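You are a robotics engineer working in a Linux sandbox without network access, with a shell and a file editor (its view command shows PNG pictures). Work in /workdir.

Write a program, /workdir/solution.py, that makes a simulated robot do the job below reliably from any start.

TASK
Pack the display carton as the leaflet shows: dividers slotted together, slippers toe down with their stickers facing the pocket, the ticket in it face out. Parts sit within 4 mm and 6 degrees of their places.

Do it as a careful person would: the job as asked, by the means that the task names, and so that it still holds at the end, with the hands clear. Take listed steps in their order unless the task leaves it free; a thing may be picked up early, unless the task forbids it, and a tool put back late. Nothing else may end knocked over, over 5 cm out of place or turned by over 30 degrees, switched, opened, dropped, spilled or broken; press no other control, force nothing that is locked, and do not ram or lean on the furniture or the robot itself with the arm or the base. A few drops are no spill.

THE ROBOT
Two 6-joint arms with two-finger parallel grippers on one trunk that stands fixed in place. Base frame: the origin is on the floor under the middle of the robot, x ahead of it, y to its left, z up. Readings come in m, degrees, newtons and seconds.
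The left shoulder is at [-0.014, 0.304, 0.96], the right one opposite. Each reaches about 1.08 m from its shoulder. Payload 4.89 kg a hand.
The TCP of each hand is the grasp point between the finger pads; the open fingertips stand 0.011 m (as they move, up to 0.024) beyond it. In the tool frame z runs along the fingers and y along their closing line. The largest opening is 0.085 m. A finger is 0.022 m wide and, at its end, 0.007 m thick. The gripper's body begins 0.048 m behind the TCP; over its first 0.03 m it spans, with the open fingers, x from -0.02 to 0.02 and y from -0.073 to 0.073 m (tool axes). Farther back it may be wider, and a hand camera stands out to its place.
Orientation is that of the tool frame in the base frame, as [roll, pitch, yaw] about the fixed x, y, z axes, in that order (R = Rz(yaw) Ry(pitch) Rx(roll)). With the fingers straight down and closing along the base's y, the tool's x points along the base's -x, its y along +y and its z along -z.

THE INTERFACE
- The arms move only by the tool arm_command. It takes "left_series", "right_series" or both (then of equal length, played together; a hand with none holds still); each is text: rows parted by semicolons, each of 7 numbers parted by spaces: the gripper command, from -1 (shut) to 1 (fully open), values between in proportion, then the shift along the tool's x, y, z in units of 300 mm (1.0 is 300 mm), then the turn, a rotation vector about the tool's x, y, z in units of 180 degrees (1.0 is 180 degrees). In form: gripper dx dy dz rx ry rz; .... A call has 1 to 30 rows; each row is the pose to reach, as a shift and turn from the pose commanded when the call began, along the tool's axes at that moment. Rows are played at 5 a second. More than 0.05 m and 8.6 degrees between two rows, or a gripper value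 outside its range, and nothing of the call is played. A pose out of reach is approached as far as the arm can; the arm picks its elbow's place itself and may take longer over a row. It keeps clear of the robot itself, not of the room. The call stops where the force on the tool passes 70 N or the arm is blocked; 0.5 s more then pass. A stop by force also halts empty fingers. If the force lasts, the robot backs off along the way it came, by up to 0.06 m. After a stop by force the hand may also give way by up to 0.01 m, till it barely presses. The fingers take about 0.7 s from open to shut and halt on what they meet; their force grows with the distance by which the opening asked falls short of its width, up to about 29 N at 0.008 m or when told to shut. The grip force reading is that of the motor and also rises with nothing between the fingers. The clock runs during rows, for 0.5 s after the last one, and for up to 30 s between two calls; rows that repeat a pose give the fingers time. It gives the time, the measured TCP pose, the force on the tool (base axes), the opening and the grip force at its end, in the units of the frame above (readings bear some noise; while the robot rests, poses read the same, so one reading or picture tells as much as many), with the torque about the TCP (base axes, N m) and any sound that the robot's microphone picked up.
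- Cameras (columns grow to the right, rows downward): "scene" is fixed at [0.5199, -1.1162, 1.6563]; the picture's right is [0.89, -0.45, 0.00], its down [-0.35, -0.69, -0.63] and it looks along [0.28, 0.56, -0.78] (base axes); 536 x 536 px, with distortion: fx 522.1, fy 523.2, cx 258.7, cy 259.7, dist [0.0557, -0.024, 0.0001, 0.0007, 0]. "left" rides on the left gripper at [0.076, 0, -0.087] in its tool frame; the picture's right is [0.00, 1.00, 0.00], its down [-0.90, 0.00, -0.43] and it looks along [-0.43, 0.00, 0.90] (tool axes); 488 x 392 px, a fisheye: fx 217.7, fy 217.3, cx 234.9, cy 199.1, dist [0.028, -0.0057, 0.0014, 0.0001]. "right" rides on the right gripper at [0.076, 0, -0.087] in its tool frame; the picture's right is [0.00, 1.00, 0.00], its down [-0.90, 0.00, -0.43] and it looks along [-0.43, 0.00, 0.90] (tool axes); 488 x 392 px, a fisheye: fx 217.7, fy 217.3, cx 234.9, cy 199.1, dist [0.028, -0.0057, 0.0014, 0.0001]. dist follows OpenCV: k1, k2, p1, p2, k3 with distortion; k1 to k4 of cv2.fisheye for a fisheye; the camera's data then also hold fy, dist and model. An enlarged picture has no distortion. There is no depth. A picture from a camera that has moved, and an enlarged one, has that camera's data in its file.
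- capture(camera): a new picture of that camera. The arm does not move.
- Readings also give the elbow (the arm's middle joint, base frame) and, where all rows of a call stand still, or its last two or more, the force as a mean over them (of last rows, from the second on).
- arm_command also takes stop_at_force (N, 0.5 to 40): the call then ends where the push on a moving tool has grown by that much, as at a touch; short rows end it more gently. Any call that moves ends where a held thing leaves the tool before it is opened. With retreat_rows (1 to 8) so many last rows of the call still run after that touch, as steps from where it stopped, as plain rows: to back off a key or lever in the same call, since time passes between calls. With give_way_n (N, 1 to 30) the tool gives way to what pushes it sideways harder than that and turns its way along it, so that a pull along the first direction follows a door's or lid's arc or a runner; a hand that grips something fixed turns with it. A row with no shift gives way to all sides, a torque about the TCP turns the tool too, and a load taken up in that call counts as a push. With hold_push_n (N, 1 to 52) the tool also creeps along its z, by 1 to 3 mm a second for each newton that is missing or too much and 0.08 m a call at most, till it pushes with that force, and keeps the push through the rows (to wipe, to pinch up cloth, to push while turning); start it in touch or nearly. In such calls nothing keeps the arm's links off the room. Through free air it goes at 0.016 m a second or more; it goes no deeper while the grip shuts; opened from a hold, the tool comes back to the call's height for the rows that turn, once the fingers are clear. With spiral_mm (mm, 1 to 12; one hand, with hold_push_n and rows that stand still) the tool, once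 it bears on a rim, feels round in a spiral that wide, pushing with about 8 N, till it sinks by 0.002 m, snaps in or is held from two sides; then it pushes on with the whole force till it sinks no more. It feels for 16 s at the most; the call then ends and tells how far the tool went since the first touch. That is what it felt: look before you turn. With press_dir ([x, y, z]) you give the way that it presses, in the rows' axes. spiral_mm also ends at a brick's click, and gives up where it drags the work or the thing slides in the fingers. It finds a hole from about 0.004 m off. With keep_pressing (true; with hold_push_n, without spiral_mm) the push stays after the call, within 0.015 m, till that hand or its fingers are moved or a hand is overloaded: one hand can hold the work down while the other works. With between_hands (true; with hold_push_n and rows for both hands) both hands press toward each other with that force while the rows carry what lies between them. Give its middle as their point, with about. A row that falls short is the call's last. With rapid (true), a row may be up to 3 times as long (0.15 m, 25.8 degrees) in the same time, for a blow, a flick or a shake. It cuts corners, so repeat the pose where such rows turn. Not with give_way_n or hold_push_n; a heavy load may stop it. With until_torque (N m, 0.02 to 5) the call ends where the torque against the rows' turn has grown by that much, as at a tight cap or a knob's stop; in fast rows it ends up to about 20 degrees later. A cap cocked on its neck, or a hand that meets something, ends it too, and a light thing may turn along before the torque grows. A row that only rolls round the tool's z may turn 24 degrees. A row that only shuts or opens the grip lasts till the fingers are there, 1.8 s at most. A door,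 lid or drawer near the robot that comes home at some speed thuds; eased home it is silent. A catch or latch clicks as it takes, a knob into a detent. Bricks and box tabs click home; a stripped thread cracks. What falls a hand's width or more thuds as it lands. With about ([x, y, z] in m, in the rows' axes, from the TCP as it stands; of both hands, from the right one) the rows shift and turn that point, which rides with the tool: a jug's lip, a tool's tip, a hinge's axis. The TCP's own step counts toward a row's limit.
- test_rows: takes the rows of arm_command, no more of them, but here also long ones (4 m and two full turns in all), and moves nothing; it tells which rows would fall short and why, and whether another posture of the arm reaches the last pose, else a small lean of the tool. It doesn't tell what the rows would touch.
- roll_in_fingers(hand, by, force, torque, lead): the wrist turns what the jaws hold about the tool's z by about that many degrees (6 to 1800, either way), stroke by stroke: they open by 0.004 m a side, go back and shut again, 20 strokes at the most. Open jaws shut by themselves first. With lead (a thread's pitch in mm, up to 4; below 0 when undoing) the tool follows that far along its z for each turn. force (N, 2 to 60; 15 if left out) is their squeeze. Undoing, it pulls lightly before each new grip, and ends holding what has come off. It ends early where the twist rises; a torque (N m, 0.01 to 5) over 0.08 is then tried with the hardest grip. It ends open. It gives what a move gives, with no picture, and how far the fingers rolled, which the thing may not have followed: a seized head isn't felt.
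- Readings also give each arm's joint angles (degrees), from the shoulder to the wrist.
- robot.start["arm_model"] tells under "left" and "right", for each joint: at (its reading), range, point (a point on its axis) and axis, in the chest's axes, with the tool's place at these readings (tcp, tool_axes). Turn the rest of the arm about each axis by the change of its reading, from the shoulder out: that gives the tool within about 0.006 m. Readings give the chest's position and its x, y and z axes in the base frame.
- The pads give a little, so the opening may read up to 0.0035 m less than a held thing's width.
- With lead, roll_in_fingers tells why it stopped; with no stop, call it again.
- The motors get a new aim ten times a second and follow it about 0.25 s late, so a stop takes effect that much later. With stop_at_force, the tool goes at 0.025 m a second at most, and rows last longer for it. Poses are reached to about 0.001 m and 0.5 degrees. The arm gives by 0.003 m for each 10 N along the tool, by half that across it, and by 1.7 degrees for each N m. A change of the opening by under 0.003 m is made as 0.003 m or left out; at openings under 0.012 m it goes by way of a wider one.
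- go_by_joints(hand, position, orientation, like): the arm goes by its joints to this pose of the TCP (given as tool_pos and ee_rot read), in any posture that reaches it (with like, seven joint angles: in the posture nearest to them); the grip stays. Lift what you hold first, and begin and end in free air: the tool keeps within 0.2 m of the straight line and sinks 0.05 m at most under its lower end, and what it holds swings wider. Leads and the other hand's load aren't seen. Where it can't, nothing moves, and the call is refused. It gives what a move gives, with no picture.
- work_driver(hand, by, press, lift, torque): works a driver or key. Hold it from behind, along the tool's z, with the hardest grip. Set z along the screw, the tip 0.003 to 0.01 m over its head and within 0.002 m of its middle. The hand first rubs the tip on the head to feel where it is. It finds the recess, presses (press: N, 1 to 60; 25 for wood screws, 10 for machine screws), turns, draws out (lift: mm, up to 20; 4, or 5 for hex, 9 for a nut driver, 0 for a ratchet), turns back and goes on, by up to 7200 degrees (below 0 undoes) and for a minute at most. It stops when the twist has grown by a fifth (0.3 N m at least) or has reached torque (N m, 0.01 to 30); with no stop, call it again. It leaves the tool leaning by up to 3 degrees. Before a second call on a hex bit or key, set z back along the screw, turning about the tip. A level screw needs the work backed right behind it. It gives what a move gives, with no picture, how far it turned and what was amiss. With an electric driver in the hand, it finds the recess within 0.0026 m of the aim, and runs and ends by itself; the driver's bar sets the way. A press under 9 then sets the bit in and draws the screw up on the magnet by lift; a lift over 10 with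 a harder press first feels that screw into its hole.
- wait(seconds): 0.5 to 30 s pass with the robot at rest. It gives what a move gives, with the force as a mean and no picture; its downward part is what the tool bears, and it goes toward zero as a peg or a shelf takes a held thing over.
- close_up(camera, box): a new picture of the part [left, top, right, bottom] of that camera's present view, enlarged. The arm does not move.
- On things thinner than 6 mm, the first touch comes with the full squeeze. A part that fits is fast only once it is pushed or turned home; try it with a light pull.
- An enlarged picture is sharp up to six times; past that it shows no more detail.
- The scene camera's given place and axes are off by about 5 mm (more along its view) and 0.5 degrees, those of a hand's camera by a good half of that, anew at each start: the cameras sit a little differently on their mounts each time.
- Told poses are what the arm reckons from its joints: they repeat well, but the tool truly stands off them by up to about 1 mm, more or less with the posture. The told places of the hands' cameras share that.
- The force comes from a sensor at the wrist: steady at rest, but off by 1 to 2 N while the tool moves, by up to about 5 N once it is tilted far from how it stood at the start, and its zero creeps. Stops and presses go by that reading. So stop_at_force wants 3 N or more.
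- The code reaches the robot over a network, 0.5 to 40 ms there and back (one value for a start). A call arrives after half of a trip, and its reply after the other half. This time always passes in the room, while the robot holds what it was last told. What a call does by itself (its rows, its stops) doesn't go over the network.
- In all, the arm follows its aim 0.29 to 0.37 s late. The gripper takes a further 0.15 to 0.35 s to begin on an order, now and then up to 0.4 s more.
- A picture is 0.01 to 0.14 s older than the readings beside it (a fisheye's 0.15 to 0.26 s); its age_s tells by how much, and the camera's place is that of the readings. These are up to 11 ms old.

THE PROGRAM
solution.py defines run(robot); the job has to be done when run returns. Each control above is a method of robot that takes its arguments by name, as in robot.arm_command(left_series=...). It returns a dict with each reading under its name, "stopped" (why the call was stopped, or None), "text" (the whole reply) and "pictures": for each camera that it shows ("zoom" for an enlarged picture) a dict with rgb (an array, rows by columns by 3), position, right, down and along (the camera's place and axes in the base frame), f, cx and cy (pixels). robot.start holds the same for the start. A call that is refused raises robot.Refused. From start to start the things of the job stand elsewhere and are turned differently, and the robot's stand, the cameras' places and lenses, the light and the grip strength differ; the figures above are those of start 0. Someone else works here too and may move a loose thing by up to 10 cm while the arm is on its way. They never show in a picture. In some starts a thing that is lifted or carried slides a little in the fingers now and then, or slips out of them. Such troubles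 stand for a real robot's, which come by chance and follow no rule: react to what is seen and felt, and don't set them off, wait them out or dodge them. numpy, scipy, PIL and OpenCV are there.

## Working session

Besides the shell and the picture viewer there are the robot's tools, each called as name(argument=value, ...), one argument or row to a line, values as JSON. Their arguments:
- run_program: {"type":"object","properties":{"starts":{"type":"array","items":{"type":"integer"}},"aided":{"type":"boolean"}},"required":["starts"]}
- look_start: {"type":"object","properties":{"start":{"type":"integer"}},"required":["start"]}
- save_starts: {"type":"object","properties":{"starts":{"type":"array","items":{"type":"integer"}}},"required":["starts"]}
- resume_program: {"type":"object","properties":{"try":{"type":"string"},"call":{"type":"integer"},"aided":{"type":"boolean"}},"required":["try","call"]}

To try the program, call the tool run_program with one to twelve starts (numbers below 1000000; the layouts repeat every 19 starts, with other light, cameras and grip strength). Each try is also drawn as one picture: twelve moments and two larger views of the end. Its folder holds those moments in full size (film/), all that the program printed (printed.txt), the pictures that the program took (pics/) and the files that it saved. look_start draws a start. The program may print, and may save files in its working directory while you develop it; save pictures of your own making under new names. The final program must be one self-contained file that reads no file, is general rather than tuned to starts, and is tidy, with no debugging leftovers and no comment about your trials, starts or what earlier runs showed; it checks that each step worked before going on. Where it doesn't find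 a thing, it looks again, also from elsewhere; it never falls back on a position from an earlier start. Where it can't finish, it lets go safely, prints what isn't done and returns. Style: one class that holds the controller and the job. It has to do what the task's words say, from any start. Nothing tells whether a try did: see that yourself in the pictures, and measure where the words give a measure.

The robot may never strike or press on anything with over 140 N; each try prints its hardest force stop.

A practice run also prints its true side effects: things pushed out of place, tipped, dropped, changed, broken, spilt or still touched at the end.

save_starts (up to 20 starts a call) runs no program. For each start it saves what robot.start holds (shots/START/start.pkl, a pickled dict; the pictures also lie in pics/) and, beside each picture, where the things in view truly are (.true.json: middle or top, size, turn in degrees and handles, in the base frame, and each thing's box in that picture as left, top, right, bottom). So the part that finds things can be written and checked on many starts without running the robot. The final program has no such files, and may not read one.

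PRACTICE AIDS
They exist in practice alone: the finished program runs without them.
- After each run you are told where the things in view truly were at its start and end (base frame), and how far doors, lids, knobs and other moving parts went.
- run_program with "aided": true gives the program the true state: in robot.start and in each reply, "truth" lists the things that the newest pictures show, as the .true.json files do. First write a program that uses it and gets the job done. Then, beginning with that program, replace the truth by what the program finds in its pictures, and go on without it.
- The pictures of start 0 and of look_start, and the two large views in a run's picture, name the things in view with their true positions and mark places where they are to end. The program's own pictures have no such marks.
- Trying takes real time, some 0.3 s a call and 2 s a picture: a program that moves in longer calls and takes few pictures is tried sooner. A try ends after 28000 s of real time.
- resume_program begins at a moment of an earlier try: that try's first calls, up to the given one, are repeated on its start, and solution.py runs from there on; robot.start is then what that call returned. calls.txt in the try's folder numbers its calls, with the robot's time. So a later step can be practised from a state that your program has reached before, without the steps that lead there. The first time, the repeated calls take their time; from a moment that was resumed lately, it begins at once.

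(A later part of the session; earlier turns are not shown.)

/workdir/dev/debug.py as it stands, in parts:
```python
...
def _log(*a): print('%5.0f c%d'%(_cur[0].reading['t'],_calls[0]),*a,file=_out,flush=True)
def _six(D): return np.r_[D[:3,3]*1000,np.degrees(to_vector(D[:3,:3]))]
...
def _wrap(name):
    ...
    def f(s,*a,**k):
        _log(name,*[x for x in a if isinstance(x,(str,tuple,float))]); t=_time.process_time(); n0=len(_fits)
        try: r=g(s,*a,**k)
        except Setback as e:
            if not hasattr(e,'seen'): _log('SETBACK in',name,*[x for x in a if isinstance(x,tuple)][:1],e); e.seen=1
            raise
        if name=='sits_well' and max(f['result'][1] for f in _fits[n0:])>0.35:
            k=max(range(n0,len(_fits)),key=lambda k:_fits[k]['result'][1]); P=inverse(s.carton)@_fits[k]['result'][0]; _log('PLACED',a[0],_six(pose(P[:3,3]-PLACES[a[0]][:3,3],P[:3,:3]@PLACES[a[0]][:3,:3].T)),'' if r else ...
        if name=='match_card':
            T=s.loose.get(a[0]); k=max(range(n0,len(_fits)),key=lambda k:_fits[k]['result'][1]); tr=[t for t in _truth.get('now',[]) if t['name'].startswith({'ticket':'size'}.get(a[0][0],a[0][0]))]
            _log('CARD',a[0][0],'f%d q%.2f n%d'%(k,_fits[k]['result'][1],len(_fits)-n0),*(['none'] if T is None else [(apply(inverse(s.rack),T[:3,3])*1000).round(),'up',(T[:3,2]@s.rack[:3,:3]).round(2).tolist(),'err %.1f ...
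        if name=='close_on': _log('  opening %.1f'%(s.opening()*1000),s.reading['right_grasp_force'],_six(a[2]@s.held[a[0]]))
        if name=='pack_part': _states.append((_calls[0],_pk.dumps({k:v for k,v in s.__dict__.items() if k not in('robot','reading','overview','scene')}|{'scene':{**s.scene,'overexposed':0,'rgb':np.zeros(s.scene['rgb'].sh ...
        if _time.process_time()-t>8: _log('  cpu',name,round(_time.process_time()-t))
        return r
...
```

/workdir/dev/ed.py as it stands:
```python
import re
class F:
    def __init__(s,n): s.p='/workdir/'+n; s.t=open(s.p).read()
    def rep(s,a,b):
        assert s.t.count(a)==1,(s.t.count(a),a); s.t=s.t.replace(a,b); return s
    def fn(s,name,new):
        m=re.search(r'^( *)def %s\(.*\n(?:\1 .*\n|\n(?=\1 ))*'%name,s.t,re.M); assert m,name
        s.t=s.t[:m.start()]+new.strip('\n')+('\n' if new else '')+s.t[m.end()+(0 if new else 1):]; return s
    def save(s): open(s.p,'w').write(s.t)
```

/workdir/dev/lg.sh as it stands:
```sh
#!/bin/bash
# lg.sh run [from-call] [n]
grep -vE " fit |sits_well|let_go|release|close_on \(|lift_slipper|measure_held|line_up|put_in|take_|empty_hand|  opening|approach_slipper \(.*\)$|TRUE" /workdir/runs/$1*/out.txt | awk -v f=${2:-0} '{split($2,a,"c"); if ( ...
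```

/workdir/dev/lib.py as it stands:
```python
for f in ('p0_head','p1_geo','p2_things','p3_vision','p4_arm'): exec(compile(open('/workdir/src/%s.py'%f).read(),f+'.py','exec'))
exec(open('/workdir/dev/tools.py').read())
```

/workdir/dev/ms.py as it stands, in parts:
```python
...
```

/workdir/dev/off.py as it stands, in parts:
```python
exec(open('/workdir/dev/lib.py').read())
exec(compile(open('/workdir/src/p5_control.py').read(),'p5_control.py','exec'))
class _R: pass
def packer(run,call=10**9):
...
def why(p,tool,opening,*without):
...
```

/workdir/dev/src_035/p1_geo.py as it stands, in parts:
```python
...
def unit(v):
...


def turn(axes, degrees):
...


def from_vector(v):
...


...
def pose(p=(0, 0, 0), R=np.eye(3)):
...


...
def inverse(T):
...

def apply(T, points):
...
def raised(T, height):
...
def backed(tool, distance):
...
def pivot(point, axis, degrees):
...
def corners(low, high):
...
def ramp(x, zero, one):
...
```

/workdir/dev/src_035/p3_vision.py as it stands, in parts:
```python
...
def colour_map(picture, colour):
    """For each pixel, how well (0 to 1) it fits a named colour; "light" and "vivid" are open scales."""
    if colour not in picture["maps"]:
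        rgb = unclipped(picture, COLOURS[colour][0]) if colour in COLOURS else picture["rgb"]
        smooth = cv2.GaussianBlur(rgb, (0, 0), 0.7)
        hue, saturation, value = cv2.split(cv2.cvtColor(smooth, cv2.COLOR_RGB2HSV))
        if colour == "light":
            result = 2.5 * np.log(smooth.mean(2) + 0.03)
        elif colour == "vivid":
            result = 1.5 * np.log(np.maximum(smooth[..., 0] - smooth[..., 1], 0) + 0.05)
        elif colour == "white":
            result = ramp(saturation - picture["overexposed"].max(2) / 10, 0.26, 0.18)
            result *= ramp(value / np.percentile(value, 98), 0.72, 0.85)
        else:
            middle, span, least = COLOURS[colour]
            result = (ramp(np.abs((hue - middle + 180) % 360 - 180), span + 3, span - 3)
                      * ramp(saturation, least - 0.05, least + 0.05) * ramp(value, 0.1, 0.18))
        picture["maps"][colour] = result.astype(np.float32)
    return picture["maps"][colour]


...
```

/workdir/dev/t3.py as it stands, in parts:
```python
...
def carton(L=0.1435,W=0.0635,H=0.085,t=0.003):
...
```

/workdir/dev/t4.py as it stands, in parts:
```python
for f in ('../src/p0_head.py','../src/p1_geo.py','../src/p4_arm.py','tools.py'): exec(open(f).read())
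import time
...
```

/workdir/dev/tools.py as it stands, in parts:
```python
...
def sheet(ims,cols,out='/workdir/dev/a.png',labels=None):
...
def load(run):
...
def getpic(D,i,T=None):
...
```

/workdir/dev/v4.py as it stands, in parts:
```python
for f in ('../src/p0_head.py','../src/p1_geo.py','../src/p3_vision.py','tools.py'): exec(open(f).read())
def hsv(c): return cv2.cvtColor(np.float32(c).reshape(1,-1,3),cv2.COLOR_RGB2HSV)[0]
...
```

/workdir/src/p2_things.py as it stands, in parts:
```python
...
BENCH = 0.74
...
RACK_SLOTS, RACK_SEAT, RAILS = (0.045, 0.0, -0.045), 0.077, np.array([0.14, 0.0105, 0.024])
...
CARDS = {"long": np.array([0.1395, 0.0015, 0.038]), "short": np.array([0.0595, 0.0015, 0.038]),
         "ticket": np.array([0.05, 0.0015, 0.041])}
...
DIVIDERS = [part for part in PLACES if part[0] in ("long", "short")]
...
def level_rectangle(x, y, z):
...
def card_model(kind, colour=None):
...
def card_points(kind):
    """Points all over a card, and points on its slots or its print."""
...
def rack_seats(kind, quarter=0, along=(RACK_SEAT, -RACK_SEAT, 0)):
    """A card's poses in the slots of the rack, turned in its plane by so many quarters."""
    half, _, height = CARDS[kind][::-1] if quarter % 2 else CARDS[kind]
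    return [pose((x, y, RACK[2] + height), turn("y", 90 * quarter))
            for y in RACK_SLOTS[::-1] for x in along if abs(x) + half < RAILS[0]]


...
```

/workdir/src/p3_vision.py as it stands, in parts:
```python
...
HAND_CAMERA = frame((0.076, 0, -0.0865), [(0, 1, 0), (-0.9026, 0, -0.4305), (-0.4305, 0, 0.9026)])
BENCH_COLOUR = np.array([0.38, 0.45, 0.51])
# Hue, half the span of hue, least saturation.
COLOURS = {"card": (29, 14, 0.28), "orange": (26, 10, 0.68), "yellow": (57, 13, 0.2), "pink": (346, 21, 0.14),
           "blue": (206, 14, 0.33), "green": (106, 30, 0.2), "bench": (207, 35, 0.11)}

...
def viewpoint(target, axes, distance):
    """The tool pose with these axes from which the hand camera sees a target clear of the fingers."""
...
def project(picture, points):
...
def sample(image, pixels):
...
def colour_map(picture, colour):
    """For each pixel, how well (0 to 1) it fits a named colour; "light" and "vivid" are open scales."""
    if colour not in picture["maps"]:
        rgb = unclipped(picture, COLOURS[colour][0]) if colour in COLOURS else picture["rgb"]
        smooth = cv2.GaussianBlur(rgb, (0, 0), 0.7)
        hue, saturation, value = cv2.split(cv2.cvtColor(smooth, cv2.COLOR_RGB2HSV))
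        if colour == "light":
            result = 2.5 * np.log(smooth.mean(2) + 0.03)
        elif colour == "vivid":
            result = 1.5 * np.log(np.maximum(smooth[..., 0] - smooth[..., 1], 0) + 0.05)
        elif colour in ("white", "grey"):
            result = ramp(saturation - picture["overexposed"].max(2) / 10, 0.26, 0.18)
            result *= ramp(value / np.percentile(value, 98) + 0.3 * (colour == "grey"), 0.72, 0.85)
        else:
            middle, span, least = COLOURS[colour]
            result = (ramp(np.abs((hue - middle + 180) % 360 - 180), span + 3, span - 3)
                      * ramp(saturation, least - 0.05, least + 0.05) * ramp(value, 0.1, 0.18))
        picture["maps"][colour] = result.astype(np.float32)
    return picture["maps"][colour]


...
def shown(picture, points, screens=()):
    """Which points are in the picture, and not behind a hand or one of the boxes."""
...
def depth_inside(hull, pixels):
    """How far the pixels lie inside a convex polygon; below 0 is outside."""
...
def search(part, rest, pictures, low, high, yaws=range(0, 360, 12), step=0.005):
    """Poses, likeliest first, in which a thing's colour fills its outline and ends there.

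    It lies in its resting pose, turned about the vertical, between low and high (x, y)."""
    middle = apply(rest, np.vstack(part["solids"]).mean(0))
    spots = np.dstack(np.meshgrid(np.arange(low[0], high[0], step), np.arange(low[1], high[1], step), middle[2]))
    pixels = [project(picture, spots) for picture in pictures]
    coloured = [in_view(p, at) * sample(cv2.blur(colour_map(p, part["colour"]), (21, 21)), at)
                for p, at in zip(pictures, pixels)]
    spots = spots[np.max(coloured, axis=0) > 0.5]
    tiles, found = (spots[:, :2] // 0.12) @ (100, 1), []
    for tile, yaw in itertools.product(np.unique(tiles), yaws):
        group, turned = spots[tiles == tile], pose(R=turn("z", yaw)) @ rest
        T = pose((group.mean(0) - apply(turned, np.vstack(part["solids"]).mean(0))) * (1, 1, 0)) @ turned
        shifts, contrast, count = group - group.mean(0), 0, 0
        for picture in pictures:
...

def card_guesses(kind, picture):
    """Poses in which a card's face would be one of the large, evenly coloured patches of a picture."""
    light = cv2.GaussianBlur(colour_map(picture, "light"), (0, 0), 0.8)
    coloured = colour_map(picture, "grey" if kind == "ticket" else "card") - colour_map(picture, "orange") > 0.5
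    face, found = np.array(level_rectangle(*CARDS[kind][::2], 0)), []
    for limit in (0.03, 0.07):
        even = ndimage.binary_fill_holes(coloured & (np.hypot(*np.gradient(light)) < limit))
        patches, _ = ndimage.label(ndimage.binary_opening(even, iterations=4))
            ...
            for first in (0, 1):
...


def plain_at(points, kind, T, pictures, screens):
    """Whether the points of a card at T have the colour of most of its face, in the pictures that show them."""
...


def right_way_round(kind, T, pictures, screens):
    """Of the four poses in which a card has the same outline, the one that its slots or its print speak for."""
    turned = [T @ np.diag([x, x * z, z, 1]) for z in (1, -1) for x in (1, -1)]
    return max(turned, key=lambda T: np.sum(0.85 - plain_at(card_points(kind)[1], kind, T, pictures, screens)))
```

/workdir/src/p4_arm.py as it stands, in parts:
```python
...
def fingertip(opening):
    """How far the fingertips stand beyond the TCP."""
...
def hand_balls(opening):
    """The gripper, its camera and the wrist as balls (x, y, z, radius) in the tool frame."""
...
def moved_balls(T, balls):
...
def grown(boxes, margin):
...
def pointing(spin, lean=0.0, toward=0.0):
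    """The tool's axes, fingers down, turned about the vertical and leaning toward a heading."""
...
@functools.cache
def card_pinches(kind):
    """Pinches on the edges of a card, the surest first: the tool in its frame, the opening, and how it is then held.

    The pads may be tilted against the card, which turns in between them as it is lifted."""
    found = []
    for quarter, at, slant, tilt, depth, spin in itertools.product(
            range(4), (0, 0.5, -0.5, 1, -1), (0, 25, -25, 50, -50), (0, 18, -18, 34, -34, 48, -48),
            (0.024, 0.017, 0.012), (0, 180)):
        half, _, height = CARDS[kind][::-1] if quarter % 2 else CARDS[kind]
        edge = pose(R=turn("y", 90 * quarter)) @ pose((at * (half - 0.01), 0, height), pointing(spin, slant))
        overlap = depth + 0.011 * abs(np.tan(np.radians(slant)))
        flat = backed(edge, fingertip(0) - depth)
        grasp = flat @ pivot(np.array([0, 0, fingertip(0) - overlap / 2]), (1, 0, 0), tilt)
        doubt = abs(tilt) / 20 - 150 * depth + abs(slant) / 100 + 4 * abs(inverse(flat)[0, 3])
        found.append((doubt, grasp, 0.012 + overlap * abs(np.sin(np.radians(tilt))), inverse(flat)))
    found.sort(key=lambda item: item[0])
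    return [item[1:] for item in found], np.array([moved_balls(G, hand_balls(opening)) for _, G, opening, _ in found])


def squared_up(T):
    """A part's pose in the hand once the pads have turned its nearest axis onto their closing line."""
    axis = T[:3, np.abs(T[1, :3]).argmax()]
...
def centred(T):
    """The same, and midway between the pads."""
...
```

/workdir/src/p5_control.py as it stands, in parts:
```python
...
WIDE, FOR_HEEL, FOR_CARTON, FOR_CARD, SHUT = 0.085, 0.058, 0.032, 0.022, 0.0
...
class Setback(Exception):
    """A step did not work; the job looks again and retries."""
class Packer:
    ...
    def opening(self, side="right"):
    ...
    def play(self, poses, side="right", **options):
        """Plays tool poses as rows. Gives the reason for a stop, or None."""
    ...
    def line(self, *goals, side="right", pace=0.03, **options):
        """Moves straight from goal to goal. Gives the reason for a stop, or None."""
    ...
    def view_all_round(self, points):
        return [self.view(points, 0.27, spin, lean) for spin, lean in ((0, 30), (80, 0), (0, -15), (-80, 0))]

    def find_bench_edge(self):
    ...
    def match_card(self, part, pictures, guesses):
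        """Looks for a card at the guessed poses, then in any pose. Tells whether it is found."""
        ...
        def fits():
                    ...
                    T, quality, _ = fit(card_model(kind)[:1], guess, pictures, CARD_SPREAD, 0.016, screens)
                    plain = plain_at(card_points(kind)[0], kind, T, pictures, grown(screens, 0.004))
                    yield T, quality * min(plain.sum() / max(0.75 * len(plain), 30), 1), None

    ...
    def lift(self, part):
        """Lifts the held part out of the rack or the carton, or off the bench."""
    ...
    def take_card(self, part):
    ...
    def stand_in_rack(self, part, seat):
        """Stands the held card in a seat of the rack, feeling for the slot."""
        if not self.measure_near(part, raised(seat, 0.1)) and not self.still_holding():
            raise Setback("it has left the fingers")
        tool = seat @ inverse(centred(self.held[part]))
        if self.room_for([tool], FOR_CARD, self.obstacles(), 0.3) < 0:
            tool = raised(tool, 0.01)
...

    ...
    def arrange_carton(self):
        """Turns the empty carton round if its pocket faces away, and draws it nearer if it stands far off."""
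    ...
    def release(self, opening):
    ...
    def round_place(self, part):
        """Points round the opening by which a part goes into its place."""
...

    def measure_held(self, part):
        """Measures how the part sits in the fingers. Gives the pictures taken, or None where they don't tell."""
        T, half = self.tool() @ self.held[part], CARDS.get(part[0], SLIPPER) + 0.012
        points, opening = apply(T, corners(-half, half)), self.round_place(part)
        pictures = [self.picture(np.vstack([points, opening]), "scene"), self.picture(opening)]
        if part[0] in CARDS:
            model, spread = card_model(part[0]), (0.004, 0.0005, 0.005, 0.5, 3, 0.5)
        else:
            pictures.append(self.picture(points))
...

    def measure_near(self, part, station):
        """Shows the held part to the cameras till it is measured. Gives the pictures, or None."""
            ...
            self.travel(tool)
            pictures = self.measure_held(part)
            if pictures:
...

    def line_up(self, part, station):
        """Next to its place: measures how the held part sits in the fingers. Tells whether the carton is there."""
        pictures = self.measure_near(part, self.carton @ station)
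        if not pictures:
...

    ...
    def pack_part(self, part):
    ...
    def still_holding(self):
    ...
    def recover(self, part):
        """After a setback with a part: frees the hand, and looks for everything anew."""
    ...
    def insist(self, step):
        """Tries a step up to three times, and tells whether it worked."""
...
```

resume_program(
  try="037_start43",
  call=82,
  aided=true,
)

```text
start 43: the program ran to its end; ended at 385 s after 106 calls; force stops 0; side effects: display cross3 on the floor; picture: runs/038_start43/film.png
truly, at the start (base frame, m): display carton middle [0.897, -0.443, 0.782], turned 88.0 degrees; long divider middle [0.738, -0.47, 0.786], turned -90.0 degrees; size ticket middle [0.648, -0.547, 0.789], turned -90.0 degrees; short divider middle [0.693, -0.393, 0.786], turned -90.0 degrees; short divider middle [0.693, -0.547, 0.786], turned -90.0 degrees; short divider middle [0.648, -0.393, 0.786], turned -90.0 degrees; left yellow toddler slipper middle [0.987, -0.103, 0.766], turned 94.0 degrees; right yellow toddler slipper middle [0.711, -0.703, 0.766], turned -80.0 degrees; left pink toddler slipper middle [0.679, -0.852, 0.766], turned -70.0 degrees; right pink toddler slipper middle [0.889, -0.224, 0.766], turned -88.0 degrees; left blue toddler slipper middle [0.894, -0.677, 0.766], turned -94.0 degrees; right blue toddler slipper middle [0.692, -0.254, 0.766], turned -99.0 degrees; left green toddler slipper middle [0.676, -0.11, 0.766], turned 28.0 degrees; right green toddler slipper middle [0.99, -0.807, 0.766], turned 82.0 degrees; hinge pin middle [0.679, 0.11, 0.757], turned -90.0 degrees; cartridge fuse middle [0.675, 0.184, 0.759], turned -90.0 degrees
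truly, at the end (base frame, m): display carton middle [0.891, -0.441, 0.782], turned -92.0 degrees; long divider middle [0.895, -0.44, 0.782], turned -92.0 degrees; size ticket middle [0.648, -0.547, 0.789], turned -90.0 degrees; short divider middle [0.895, -0.441, 0.782], turned -2.0 degrees; short divider middle [0.897, -0.372, 0.782], turned -2.0 degrees; short divider middle [0.706, -0.386, 0.001], turned -91.0 degrees; left yellow toddler slipper middle [0.987, -0.103, 0.766], turned 94.0 degrees; right yellow toddler slipper middle [0.711, -0.703, 0.766], turned -80.0 degrees; left pink toddler slipper middle [0.679, -0.852, 0.766], turned -70.0 degrees; right pink toddler slipper middle [0.889, -0.224, 0.766], turned -88.0 degrees; left blue toddler slipper middle [0.894, -0.677, 0.766], turned -94.0 degrees; right blue toddler slipper middle [0.692, -0.254, 0.766], turned -99.0 degrees; left green toddler slipper middle [0.676, -0.11, 0.766], turned 28.0 degrees; right green toddler slipper middle [0.99, -0.807, 0.766], turned 82.0 degrees; insulating bar middle [0.74, 0.44, 0.765], turned -90.0 degrees
```

```bash
cd /workdir; sed -i 's/|TRUE"/|TRUE|match_card|survey|look_at_card"/' dev/lg.sh; dev/lg.sh 038 0 36; grep opening runs/038*/out.txt
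```

```text
 178 c0 find_bench_edge
 178 c0 recover sd3
 186 c6 inspect sd3
 190 c10 find_cards_again
 203 c18 CARD ticket f3 q0.95 n1 [ 77. -46. 49.] up [0.0, -0.0, -1.0] err 0.7
 203 c18 CARD short f25 q0.98 n22 [-77. 24. 27.] up [-0.26, 0.96, -0.02] err 2.0
 220 c26 CARD short f26 q0.98 n1 [-78. 23. 26.] up [-0.26, 0.96, 0.01] err 1.2
 220 c26 find_slippers
 220 c26 pack_part sd3
 220 c26 pick_up_card sd3 0.034375562704501
 235 c30 MOVED short divider [0.895, -0.441, 0.782] -2.0 -> [0.721, -0.414, 0.814] -71.0 90 [0.764, 0.864]
 238 c31 stand_in_rack sd3
 249 c39 MOVED short divider [0.895, -0.441, 0.782] -2.0 -> [0.706, -0.386, 0.001] -91.0 90 [0.0, 0.003]
 249 c39 SOUND ['heard: thud']
 266 c47 CARD short f75 q0.87 n34 none
 266 c47 recover sd3
 279 c53 inspect sd3
 282 c57 find_cards_again
 296 c65 CARD ticket f81 q0.97 n1 [ 77. -46. 49.] up [0.0, -0.0, -1.0] err 0.7
 296 c65 CARD short f92 q0.85 n38 [-3. 42. 49.] up [0.02, -0.06, 1.0] err 162.1
 312 c73 CARD short f168 q0.84 n62 [-3. 45. 48.] up [-0.0, -0.07, 1.0] err 159.4
 312 c73 cpu find_cards_again 9
 312 c73 find_slippers
 312 c73 cpu recover 11
 312 c73 pack_part sd3
 327 c76 recover sd3
 336 c82 inspect sd3
 339 c86 find_cards_again
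 353 c94 CARD ticket f193 q0.96 n1 [ 77. -46. 49.] up [0.0, -0.0, -1.0] err 0.7
 353 c94 CARD short f204 q0.82 n39 [-28. 43. 50.] up [0.02, -0.11, 0.99] err 158.7
 370 c102 CARD short f258 q0.95 n55 [-75. 57. 44.] up [0.04, -0.12, 0.99] err 148.7
 370 c102 find_slippers
 370 c102 cpu recover 9
 370 c102 pack_part sd3
 381 c105 hands_clear
  236 c30   opening 10.5 41.7 [-6.6 -6.7  3.4 30.7  0.6 36.9]
```

```bash
cd /workdir; sed -n 28,40p runs/038*/calls.txt | tr '\n' ';'; grep -E "c3[0-9] " runs/038*/out.txt | cut -c1-150 | sed -E 's/ +/ /g'; ls runs/038*/film runs/038*/pics | tr '\n' ' ' | cut -c1-900
```

```text
28 83.5 s arm_command;29 85.0 s arm_command;30 88.9 s arm_command;31 89.0 s close_up;32 89.0 s close_up;33 89.1 s close_up;34 93.0 s arm_command;35 95.9 s arm_command;36 97.2 s arm_command;37 99.5 s arm_command;38 102.0 s arm_command;39 102.0 s close_up;40 102.1 s close_up; 235 c30 MOVED short divider [0.895, -0.441, 0.782] -2.0 -> [0.721, -0.414, 0.814] -71.0 90 [0.764, 0.864] tool [0.77, -0.43, 0.78]
 236 c30 opening 10.5 41.7 [-6.6 -6.7 3.4 30.7 0.6 36.9]
 238 c31 stand_in_rack ('short', 'divider 3')
 242 c32 measure_held ('short', 'divider 3')
 242 c34 fit 35 measure_held q 0.61 [ 1.1 0.7 -4. 0.1 6.7 -0.6] cam [-0.3 -0.2 0. 0. 0. 0. ] [17, 18]
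 242 c34 fit 36 measure_held q 0.59 [ -1. -0.5 -10.1 -0.4 -0.8 0.2] cam [ 0.2 -0.2 0. 0. 0. 0. ] [17, 18]
 242 c34 fit 37 measure_held q 0.58 [ 6. 0.1 -9.2 -0. -7.4 -0.1] cam [-0. -0.1 0. 0. 0. 0. ] [17, 18]
 242 c34 fit 38 measure_held q 0.40 [-6.4 -0.1 6.3 -0.2 7.6 -0.1] cam [0.1 0. 0. 0. 0. 0. ] [17, 18]
 242 c34 fit 39 measure_held q 0.58 [-3.2 -0.4 -1.8 0. 2.5 0.4] cam [ 0.1 -0.1 0. 0. 0. 0. ] [17, 18]
 242 c34 fit 40 measure_held q 0.39 [-2.5 -0.2 -5.5 -0.1 -0.5 -0. ] cam [ 0.3 -0. 0. 0. 0. 0. ] [17, 18]
 242 c34 fit 41 measure_held q 0.42 [-1.7 -0.1 5. 0.2 5. 0.4] cam [-0. 0. 0. 0. 0. 0.] [17, 18]
 242 c34 fit 42 measure_held q 0.47 [ 7.7 0. -8.8 0.1 -4.5 -0. ] cam [ 0. -0.2 0. 0. 0. 0. ] [17, 18]
 242 c34 fit 43 measure_held q 0.29 [-7.1 -0.2 -1.7 -0. -0.2 0. ] cam [ 0.4 -0.1 0. 0. 0. 0. ] [17, 18]
 248 c37 release 0.022
 249 c39 MOVED short divider [0.895, -0.441, 0.782] -2.0 -> [0.706, -0.386, 0.001] -91.0 90 [0.0, 0.003] tool [0.65, -0.38, 0.87]
 249 c39 SOUND ['heard: thud']
 250 c39 look_at_card ('short', 'divider 3')
runs/038_start43/film: 00_0s.png 01_21s.png 02_60s.png 03_89s.png 04_110s.png 05_131s.png 06_155s.png 07_186s.png 08_230s.png 09_289s.png 10_339s.png 11_385s.png  runs/038_start43/pics: 106_zoom.json 106_zoom.png 108_zoom.json 108_zoom.png 111_zoom.json 111_zoom.png 113_zoom.json 113_zoom.png 114_zoom.json 114_zoom.png 115_zoom.json 115_zoom.png 117_zoom.json 117_zoom.png 119_zoom.json 119_zoom.png 122_zoom.json 122_zoom.png 124_zoom.json 124_zoom.png 126_zoom.json 126_zoom.png 129_zoom.json 129_zoom.png 131_zoom.json 131_zoom.png 133_zoom.json 133_zoom.png 142_zoom.json 142_zoom.png 143_zoom.json 143_zoom.png 151_zoom.json 151_zoom.png 153_zoom.json 153_zoom.png 155_zoom.json 155_zoom.png 157_zoom.json 157_zoom.png 160_zoom.json 160_zoom.png 162_zoom.json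 162_zoom.png 164_zoom.json 164_zoom.png 166_zoom.json 166_zoom.png 167_zoom.json 167_zoom.png 168_zoom.json 168_zoom.png 170_zoom.jso
```

```bash
cd /workdir; python3 dev/ms.py 0.62 3 038.43:f35 038.43:f92:02 038.43:f3:02; python3 - <<'E'
exec(open('/workdir/dev/lib.py').read())
D=load('038')
for c,n,tr in D['truth']:
    if 28<=c<=40: print(c,n,[(t['centre'],t['yaw'],t['tilt'],t['foot_top_z']) for t in tr if 'short' in t['name'] and t['centre'][0]<0.85])
E
```

```text
28 arm_command [([0.716, -0.392, 0.765], -74.0, 90, [0.764, 0.767])]
29 arm_command [([0.716, -0.392, 0.765], -74.0, 90, [0.764, 0.767])]
30 arm_command [([0.721, -0.414, 0.814], -71.0, 90, [0.764, 0.864])]
31 arm_command [([0.716, -0.401, 0.92], -74.0, 80, [0.866, 0.974])]
32 arm_command [([0.621, -0.394, 0.931], -80.0, 29, [0.896, 0.967])]
33 close_up [([0.621, -0.394, 0.931], -80.0, 29, [0.896, 0.967])]
34 close_up [([0.621, -0.394, 0.931], -80.0, 29, [0.896, 0.967])]
35 arm_command [([0.633, -0.379, 0.902], -81.0, 13, [0.855, 0.948])]
36 arm_command [([0.633, -0.379, 0.832], -80.0, 13, [0.786, 0.879])]
37 arm_command [([0.632, -0.379, 0.804], -80.0, 13, [0.758, 0.851])]
38 arm_command [([0.587, -0.385, 0.739], -90.0, 53, [0.715, 0.763])]
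39 arm_command [([0.706, -0.386, 0.001], -91.0, 90, [0.0, 0.003])]
40 arm_command [([0.706, -0.386, 0.001], -91.0, 90, [0.0, 0.003])]
```

View /workdir/dev/a.png

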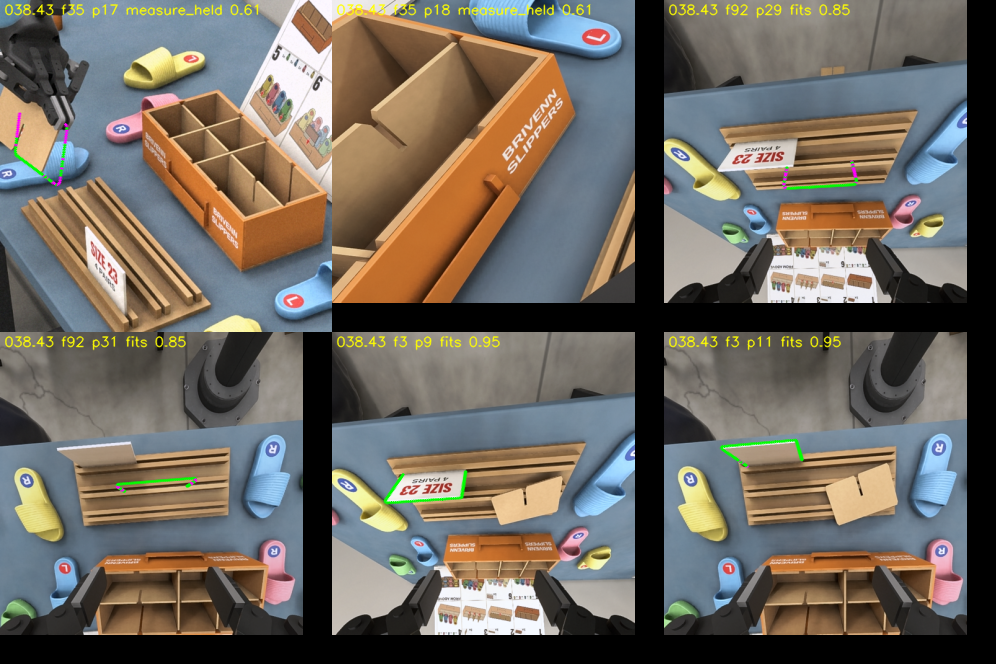

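```bash
cd /workdir/dev; cat > e.py <<'E'
from ed import F
f=F('src/p3_vision.py')
f.rep('''        elif colour == "vivid":
''','''        elif colour == "busy":
            result = np.hypot(*np.gradient(cv2.GaussianBlur(colour_map(picture, "light"), (0, 0), 0.8)))
        elif colour == "vivid":
''')
f.rep('''a named colour; "light" and "vivid" are open scales.''','''a named colour; "light", "busy" and "vivid" are open scales.''')
f.rep('''    light = cv2.GaussianBlur(colour_map(picture, "light"), (0, 0), 0.8)
    coloured =''','''    coloured =''')
f.rep('''(np.hypot(*np.gradient(light)) < limit))''','''(colour_map(picture, "busy") < limit))''')
f.fn('plain_at','''
def plain_at(points, T, pictures, screens):
    """Whether a card at T is free of lines round these points of it, in each picture that shows them."""
    results, around = [np.zeros(0, bool)], corners((-1.2, -1.2), (1.2, 1.2))[:, None]
    for picture in pictures:
        side = unit(apply(inverse(T), picture["pose"][:3, 3]))[1]
        busy = sample(colour_map(picture, "busy"), project(picture, apply(T, points)) + around).max(0)
        results.append(busy[shown(picture, apply(T, points), screens) & (points[:, 1] * side >= 0) & (abs(side) > 0.2)])
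    return np.concatenate(results) < BUSY
''')
f.rep('plain_at(card_points(kind)[1], kind, T,','plain_at(card_points(kind)[1], T,')
f.rep('''BENCH_COLOUR = ''','''BUSY = 0.05
BENCH_COLOUR = ''')
f.save()
F('src/p5_control.py').rep('plain_at(card_points(kind)[0], kind, T,','plain_at(card_points(kind)[0], T,').save()
E
python3 e.py; cd ..
cat > dev/t1.py <<'E'
exec(open('/workdir/dev/off.py').read())
D=load('038')
for k,kind in ((3,'ticket'),(81,'ticket'),(25,'short'),(26,'short'),(75,'short'),(92,'short'),(168,'short'),(204,'short'),(258,'short')):
    f=D['fits'][k]; pics=[getpic(D,i,T) for i,T in f['pics']]; T=f['result'][0]; sc=f['args'][2]; o=[]
    for BUSY in (0.03,0.05,0.08):
        pl=plain_at(card_points(kind)[0],T,pics,grown(sc,.004))
        o+=['%.2f'%pl.mean(),[int(np.sum(0.85-plain_at(card_points(kind)[1],T@np.diag([x,x*z,z,1]),pics,sc))) for z in (1,-1) for x in (1,-1)]]
    print(k,kind,'q%.2f'%f['result'][1],len(pl),*o)
f=D['fits'][25]; sheet([colour_map(getpic(D,i,T),'busy')*8 for i,T in f['pics'][:2]],2)
E
python3 dev/t1.py
```

```text
3 ticket q0.95 334 0.33 [255, -45, 713, 237] 0.41 [246, -102, 713, 237] 0.50 [243, -106, 713, 227]
81 ticket q0.97 334 0.32 [713, 237, 252, -51] 0.42 [713, 237, 249, -101] 0.49 [713, 225, 246, -108]
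25 short q0.98 445 0.70 [40, 40, 0, 0] 0.76 [40, 40, 0, 0] 0.79 [40, 40, -1, -1]
26 short q0.98 448 0.96 [40, 40, -7, -7] 0.97 [38, 38, -7, -7] 0.97 [33, 33, -7, -7]
75 short q0.87 14 0.00 [0, 0, 2, 2] 0.00 [0, 0, 2, 2] 0.00 [0, 0, 2, 2]
92 short q0.85 68 0.00 [5, 5, 10, 10] 0.00 [5, 5, 10, 10] 0.00 [5, 5, 10, 10]
168 short q0.84 13 1.00 [3, 3, 2, 2] 1.00 [3, 3, 1, 1] 1.00 [3, 3, 0, 0]
204 short q0.82 67 0.00 [5, 5, 10, 10] 0.00 [5, 5, 10, 10] 0.00 [5, 5, 10, 10]
258 short q0.95 0 nan [0, 0, 0, 0] nan [0, 0, 0, 0] nan [0, 0, 0, 0]/workdir/dev/t1.py:7: RuntimeWarning: Mean of empty slice.
  o+=['%.2f'%pl.mean(),[int(np.sum(0.85-plain_at(card_points(kind)[1],T@np.diag([x,x*z,z,1]),pics,sc))) for z in (1,-1) for x in (1,-1)]]
numpy/_core/_methods.py:144: RuntimeWarning: invalid value encountered in scalar divide
  ret = ret.dtype.type(ret / rcount)
```

View /workdir/dev/a.png

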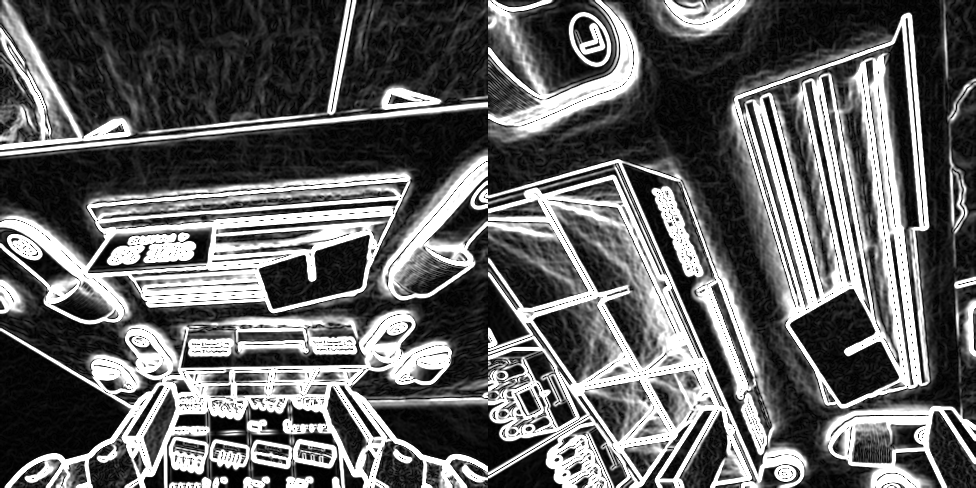

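```bash
cd /workdir/dev; cat > e.py <<'E'
from ed import F
f=F('src/p3_vision.py')
f.rep('BUSY = 0.05\n','')
f.rep('''"bench": (207, 35, 0.11)}''','''"bench": (207, 35, 0.11), "red": (358, 14, 0.3)}''')
f.fn('card_guesses','''
def blank_card(picture, kind, busy=0.05):
    """Where a picture has the colour of such a card, and no lines."""
    coloured = colour_map(picture, "grey" if kind == "ticket" else "card") - colour_map(picture, "orange")
    return np.float32((coloured > 0.5) & (ndimage.maximum_filter(colour_map(picture, "busy"), 3) < busy))


def card_guesses(kind, picture):
    """Poses in which a card's face would be one of the large blank patches of a picture."""
    face, found = np.array(level_rectangle(*CARDS[kind][::2], 0)), []
    for busy in (0.035, 0.08, np.inf):
        blank = ndimage.binary_fill_holes(blank_card(picture, kind, busy))
        patches, _ = ndimage.label(ndimage.binary_opening(blank, iterations=3))
        for patch in np.flatnonzero(np.bincount(patches.ravel()) > 600)[1:]:
            hull = cv2.convexHull(np.argwhere(ndimage.binary_dilation(patches == patch, iterations=2).T))
            quad = (cv2.approxPolyN(hull, 4).reshape(4, 2) - picture["centre"]) / picture["f"]
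            for first in (0, 1):
                _, turns, shifts, errors = cv2.solvePnPGeneric(face, np.roll(quad, first, 0), np.eye(3), None,
                                                               flags=cv2.SOLVEPNP_IPPE)
                found += [picture["pose"] @ pose(shift.ravel(), from_vector(vector) @ turn("x", 90))
                          for vector, shift, error in zip(turns, shifts, errors) if error * shift[2] < 0.008]
    return [T for T in found if -0.03 < T[2, 3] - BENCH < 0.18]


def on_card(images, points, kind, T, pictures, screens):
    """The values of images, one for each picture, at those points of a card at T that are seen well inside it."""
    values = []
    for image, picture in zip(images, pictures):
        pixels = project(picture, apply(T, points))
        hull = cv2.convexHull(np.float32(project(picture, apply(T, corners(-CARDS[kind], CARDS[kind])))))[:, 0]
        faced = points[:, 1] * apply(inverse(T), picture["pose"][:3, 3])[1] >= 0
        seen = faced & shown(picture, apply(T, points), screens) & (depth_inside(hull, pixels) > 6)
        values.append(sample(image, pixels)[seen])
    return np.concatenate(values)
''')
f.fn('plain_at','''
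def face_shown(kind, T, pictures, screens):
    """How far (0 to 1) the pictures show blank card where one at T would be."""
    blank = on_card([blank_card(p, kind) for p in pictures], card_points(kind)[0], kind, T, pictures, screens)
    return min(blank.sum() / max(len(blank) * (0.4 if kind == "ticket" else 0.7), 25), 1)
''')
f.fn('right_way_round','''
def right_way_round(kind, T, pictures, screens):
    """Of the four poses in which a card has the same outline, the one that its slots or its print speak for."""
    marks = card_points(kind)[1]
    images = [colour_map(p, "red") if kind == "ticket" else 1 - blank_card(p, kind, 0.08) for p in pictures]

    def evidence(T):
        on, *beside = (on_card(images, marks + (x, 0, 0), kind, T, pictures, screens) for x in (0, -0.015, 0.015))
        usual = 0 if kind == "ticket" else np.mean(np.concatenate([[0], *beside]))
        return np.sum(on - usual - 0.06)

    return max((T @ np.diag([x, x * z, z, 1]) for z in (1, -1) for x in (1, -1)), key=evidence)
''')
f.save()
f=F('src/p4_arm.py')
f.fn('card_pinches','''
def card_pinches(kind):
    """Pinches on the edges of a card, the surest first, and the hand's balls for each (card's frame).

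    A pinch is the tool's pose, the opening, and the card's pose in the hand afterwards: the pads may
    come tilted against the card, which turns in between them as it is lifted."""
    found = []
    for quarter, at, slant, tilt, depth, spin in itertools.product(
            range(4), np.linspace(-1, 1, 7), (0, 20, -20, 45, -45), (0, 15, -15, 30, -30, 42, -42),
            (0.024, 0.018, 0.013), (0, 180)):
        half, _, height = CARDS[kind][::-1] if quarter % 2 else CARDS[kind]
        edge = pose((at * (half - 0.011), 0, height), pointing(spin, slant))
        if abs(apply(edge, (0, 0, depth))[0]) < half - 0.009 and abs(slant) + abs(tilt) < 65:
            flat = pose(R=turn("y", 90 * quarter)) @ backed(edge, fingertip(0) - depth)
            overlap = depth + 0.011 * abs(np.tan(np.radians(slant)))
            grasp = flat @ pivot(np.array([0, 0, fingertip(0) - overlap / 2]), (1, 0, 0), tilt)
            doubt = abs(tilt) / 20 - 150 * depth + abs(slant) / 100 + 4 * abs(inverse(flat)[0, 3])
            found.append((doubt, grasp, 0.012 + overlap * abs(np.sin(np.radians(tilt))), inverse(flat)))
    found.sort(key=lambda item: item[0])
    return [item[1:] for item in found], np.array([moved_balls(G, hand_balls(opening)) for _, G, opening, _ in found])
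''')
f.save()
f=F('src/p2_things.py')
f.rep('''for y in RACK_SLOTS[::-1] for x in along''','''for y in sorted(RACK_SLOTS, key=abs) for x in along''')
f.rep('''"""A card's poses in the slots of the rack, turned''','''"""A card's poses in the rack's slots, the middle one first, turned''')
f.save()
f=F('src/p5_control.py')
f.rep('''                    plain = plain_at(card_points(kind)[0], T, pictures, grown(screens, 0.004))
                    yield T, quality * min(plain.sum() / max(0.75 * len(plain), 30), 1), None
''','''                    yield T, quality * face_shown(kind, T, pictures, grown(screens, 0.004)), None
''')
f.rep('''((0, 30), (80, 0), (0, -15), (-80, 0))''','''((0, 42), (80, 0), (0, -20), (-80, 0))''')
f.rep('''    def measure_held(self, part):
''','''    def measure_held(self, part, opening):
''')
f.rep('''        points, opening = apply(T, corners(-half, half)), self.round_place(part)
''','''        points = apply(T, corners(-half, half))
''')
f.rep('''            model, spread = card_model(part[0]), (0.004, 0.0005, 0.005, 0.5, 3, 0.5)
''','''            askew = 0.5 + 2000 * max(self.opening() - 0.003, 0)
            model, spread = card_model(part[0]), (0.004, 0.0005, 0.005, askew, 3, askew)
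''')
f.rep('''def measure_near(self, part, station):''','''def measure_near(self, part, station, opening):''')
f.rep('''pictures = self.measure_held(part)''','''pictures = self.measure_held(part, opening)''')
f.rep('''self.measure_near(part, self.carton @ station)''','''self.measure_near(part, self.carton @ station, self.round_place(part))''')
f.rep('''        if not self.measure_near(part, raised(seat, 0.1)) and not self.still_holding():
            raise Setback("it has left the fingers")
        tool = seat @ inverse(centred(self.held[part]))
''','''        station, half = raised(seat, 0.1), CARDS[part[0]] + 0.03
        if not self.measure_near(part, station, apply(station, corners(-half, half))) and not self.still_holding():
            raise Setback("it has left the fingers")
        tool = seat @ inverse(self.held[part])
''')
f.save()
s=open('debug.py').read()
s=s.replace("        if name=='close_on':","""        if name=='measure_held' and a[0][0] in CARDS:
            k=max(range(n0,len(_fits)),key=lambda k:_fits[k]['result'][1]); _log('HELD f%d q%.2f w%.1f'%(k,_fits[k]['result'][1],s.opening()*1000),_six(inverse(_fits[n0]['T'])@_fits[k]['result'][0]))
        if name=='close_on':""")
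s=s.replace("        try: r=g(s,*a,**k)","""        if name=='pick_up_card': G=a[1]; _log('PINCH at',(apply(G,(0,0,.024))*1000).round(),'dir',G[:3,2].round(2).tolist(),'down %.2f'%(s.loose[a[0]]@G)[2,2],'seat',(apply(inverse(s.rack),a[4][:3,3])*1000).round())
        try: r=g(s,*a,**k)""")
open('debug.py','w').write(s)
E
python3 e.py; cd ..
cat > dev/t1.py <<'E'
exec(open('/workdir/dev/off.py').read())
D=load('038')
for k,kind in ((3,'ticket'),(81,'ticket'),(25,'short'),(26,'short'),(75,'short'),(92,'short'),(168,'short'),(204,'short'),(258,'short')):
    f=D['fits'][k]; pics=[getpic(D,i,T) for i,T in f['pics']]; T=f['result'][0]; sc=f['args'][2]; t=time.time()
    print(k,kind,'q%.2f'%f['result'][1],'%.2f'%face_shown(kind,T,pics,grown(sc,.004)),right_way_round(kind,T,pics,sc)[:3,1:3].T.ravel(),round(time.time()-t,2))
p=packer('037_start43',82); p.find_bench_edge(); part=('short','divider 3')
for k in (25,75,92,168,204,258):
    f=D['fits'][k]; pics=[getpic(D,i,T) for i,T in f['pics']]; t=time.time()
    print(k,p.match_card(part,pics,[p.rack@s for s in rack_seats('short',along=np.linspace(-RACK_SEAT,RACK_SEAT,7))]),round(time.time()-t,1))
def tr(T,side='right'): print('view dir',unit(target-(T@HAND_CAMERA)[:3,3]),np.linalg.norm(target-(T@HAND_CAMERA)[:3,3]).round(2))
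p.travel=tr; p.picture=lambda *a:None
pts=apply(p.rack, corners((-0.22, -0.1, 0), (0.22, 0.16, 0.06))); target=pts.mean(0); p.view_all_round(pts)
print(why(p,viewpoint(target,pointing(0,-20,0),.27),WIDE))
E
python3 dev/t1.py
```

```text
3 ticket q0.95 0.07 [ 1.  0. -0.  0.  0.  1.] 0.7
81 ticket q0.97 0.08 [ 1.  0. -0.  0.  0.  1.] 0.5
25 short q0.98 1.00 [-0.02 -0.01 -1.    0.96  0.27 -0.02] 0.3
26 short q0.98 1.00 [ 0.01  0.   -1.    0.96  0.27  0.01] 0.31
75 short q0.87 0.00 [ 0.98 -0.01  0.21 -0.21  0.01  0.98] 0.31
92 short q0.85 0.00 [ 1.   -0.   -0.04  0.04 -0.    1.  ] 0.31
168 short q0.84 0.52 [-0.97  0.    0.26  0.26  0.    0.97] 0.31
204 short q0.82 0.00 [ 1.   -0.   -0.04  0.04  0.    1.  ] 0.3
258 short q0.95 0.00 [ 0.91 -0.   -0.42  0.42 -0.    0.91] 0.31
25 True 2.8
75 False 7.3
92 False 4.2
168 False 8.8
204 False 3.4
258 False 6.7
view dir [ 0.78 -0.06 -0.62] 0.27
view dir [ 0.04  0.17 -0.99] 0.27
view dir [-0.18  0.01 -0.98] 0.27
view dir [ 0.02 -0.17 -0.99] 0.27
carton b8 91.1
```

```bash
cd /workdir; sed -i 's/((0, 42), (80, 0), (0, -20), (-80, 0))/((0, 30), (80, 0), (0, -40), (-80, 0))/' src/p5_control.py
cat > dev/t1.py <<'E'
exec(open('/workdir/dev/off.py').read())
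D=load('038'); f=D['fits'][3]; pics=[getpic(D,i,T) for i,T in f['pics']]; T=f['result'][0]; sc=grown(f['args'][2],.004)
for p in pics:
    hsv=cv2.cvtColor(p['rgb'],cv2.COLOR_RGB2HSV)
    v=[on_card([im],card_points('ticket')[0],'ticket',T,[p],sc) for im in (hsv[...,0].copy(),hsv[...,1].copy(),hsv[...,2]/np.percentile(hsv[...,2],98),colour_map(p,'grey'),colour_map(p,'busy'),blank_card(p,'ticket'))]
    print(len(v[0]),[np.percentile(x,[25,50,75]) for x in v if len(x)])
E
python3 dev/t1.py
```

```text
60 [array([ 7.23, 29.74, 33.06]), array([0.06, 0.08, 0.21]), array([0.69, 0.88, 0.92]), array([0.4, 1. , 1. ]), array([0.05, 0.27, 0.48]), array([0., 0., 0.])]
65 [array([29.82, 30.58, 31.26]), array([0.27, 0.28, 0.29]), array([0.67, 0.7 , 0.7 ]), array([0., 0., 0.]), array([0.01, 0.01, 0.05]), array([0., 0., 0.])]
60 [array([29.46, 30.46, 31.05]), array([0.27, 0.27, 0.29]), array([0.68, 0.71, 0.72]), array([0., 0., 0.]), array([0.01, 0.01, 0.05]), array([0., 0., 0.])]
55 [array([29.99, 30.41, 31.24]), array([0.27, 0.27, 0.28]), array([0.7 , 0.72, 0.72]), array([0., 0., 0.]), array([0.01, 0.03, 0.05]), array([0., 0., 0.])]
```

```bash
cd /workdir/dev; cat > e.py <<'E'
from ed import F
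f=F('src/p3_vision.py')
f.rep('''        elif colour in ("white", "grey"):
            result = ramp(saturation - picture["overexposed"].max(2) / 10, 0.26, 0.18)
            result *= ramp(value / np.percentile(value, 98) + 0.3 * (colour == "grey"), 0.72, 0.85)
''','''        elif colour == "white":
            result = ramp(saturation - picture["overexposed"].max(2) / 10, 0.26, 0.18)
            result *= ramp(value / np.percentile(value, 98), 0.72, 0.85)
        elif colour == "pale":
            result = (saturation < 0.37) & (smooth[..., 0] > 0.92 * value) & (value > np.percentile(value, 98) / 2)
''')
f.rep('"grey" if kind','"pale" if kind').save()
E
python3 e.py; cd ..; sed -i "s/'grey'/'pale'/" dev/t1.py; python3 dev/t1.py | cut -c1-20,100-
cat > dev/j.py <<'E'
def job(p):
    p.insist(p.set_up); rng=np.random.default_rng(int(p.carton[0,3]*1e6)); res=[]
    for part in [*DIVIDERS,('ticket','card')]:
        drops=1 if part[0]!='long' or rng.random()<LONG_SHARE else 0; bad=False
        for k in range(4):
            try:
                if bad: p.recover(part)
                bad=True; p.arrange_carton()
                if drops:
                    p.take_card(part); p.lift(part); drops-=1
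                    if p.held:
                        t=p.tool(); d=(rng.uniform(0.005,0.05),rng.uniform(-.015,.015),0); a=(0,rng.uniform(0,8),rng.uniform(-20,20)*(1 if part[0]=='short' else .25))
                        p.line(pose(t[:3,3]+d,turn('xyz',a)@t[:3,:3])); p.release(FOR_CARD); p.play([p.tool()]*5); _log('DROP',part,np.round(d,3).tolist(),np.round(a))
                    continue
                if part not in p.packed: p.pack_part(part)
                if part in p.packed: break
            except (Setback,p.robot.Refused) as e: _log('NOTE',e)
        res.append(part in p.packed)
        if not res[-1] and part[0]=='long': break
    print(res)
LONG_SHARE=0
E
./build.sh dev/debug.py dev/j.py
```

```text
60 [array([ 7.23, 29, 1.  , 1.  ]), array([0.05, 0.27, 0.48]), array([0., 0., 0.])]
65 [array([29.82, 301., 1.]), array([0.01, 0.01, 0.05]), array([0.09, 1.  , 1.  ])]
60 [array([29.46, 301., 1.]), array([0.01, 0.01, 0.05]), array([0., 1., 1.])]
55 [array([29.99, 301., 1.]), array([0.01, 0.03, 0.05]), array([0.  , 0.16, 1.  ])]
1846 solution.py
```

run_program(
  starts=[47],
  aided=true,
)

```text
start 47: the program ran to its end; ended at 667 s after 302 calls; force stops 0; side effects: none; picture: runs/039_start47/film.png
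truly, at the start (base frame, m): display carton middle [0.878, -0.474, 0.782], turned -83.0 degrees; long divider middle [0.738, -0.47, 0.786], turned -90.0 degrees; size ticket middle [0.648, -0.547, 0.789], turned -90.0 degrees; short divider middle [0.693, -0.393, 0.786], turned -90.0 degrees; short divider middle [0.693, -0.547, 0.786], turned -90.0 degrees; short divider middle [0.648, -0.393, 0.786], turned -90.0 degrees; left yellow toddler slipper middle [0.969, -0.103, 0.766], turned -34.0 degrees; right yellow toddler slipper middle [0.722, -0.702, 0.766], turned -97.0 degrees; left pink toddler slipper middle [0.73, -0.834, 0.766], turned -86.0 degrees; right pink toddler slipper middle [0.884, -0.249, 0.766], turned 89.0 degrees; left blue toddler slipper middle [0.911, -0.689, 0.766], turned -92.0 degrees; right blue toddler slipper middle [0.693, -0.197, 0.766], turned -68.0 degrees; left green toddler slipper middle [0.746, -0.069, 0.766], turned 69.0 degrees; right green toddler slipper middle [0.967, -0.826, 0.766], turned -141.0 degrees; hinge pin middle [0.68, 0.11, 0.757], turned -90.0 degrees; cartridge fuse middle [0.675, 0.184, 0.759], turned -90.0 degrees
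truly, at the end (base frame, m): display carton middle [0.879, -0.475, 0.782], turned -83.0 degrees; long divider middle [0.883, -0.474, 0.782], turned -83.0 degrees; size ticket middle [0.647, -0.547, 0.789], turned -90.0 degrees; short divider middle [0.883, -0.474, 0.782], turned 7.0 degrees; short divider middle [0.685, -0.452, 0.765], turned 91.0 degrees; short divider middle [0.874, -0.406, 0.782], turned 8.0 degrees; left yellow toddler slipper middle [0.969, -0.103, 0.766], turned -34.0 degrees; right yellow toddler slipper middle [0.722, -0.703, 0.766], turned -98.0 degrees; left pink toddler slipper middle [0.73, -0.834, 0.766], turned -86.0 degrees; right pink toddler slipper middle [0.884, -0.249, 0.766], turned 89.0 degrees; left blue toddler slipper middle [0.911, -0.689, 0.766], turned -92.0 degrees; right blue toddler slipper middle [0.693, -0.197, 0.766], turned -68.0 degrees; left green toddler slipper middle [0.746, -0.069, 0.766], turned 69.0 degrees; right green toddler slipper middle [0.967, -0.826, 0.766], turned -141.0 degrees; leaflet middle [1.117, -0.475, 0.873], turned -88.0 degrees; insulating bar middle [0.74, 0.44, 0.765], turned -90.0 degrees
EXC ck))
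                                                           ~~~~~~~~~^~~~~~~~~
TypeError: can't multiply sequence by non-int of type 'numpy.bool'
```

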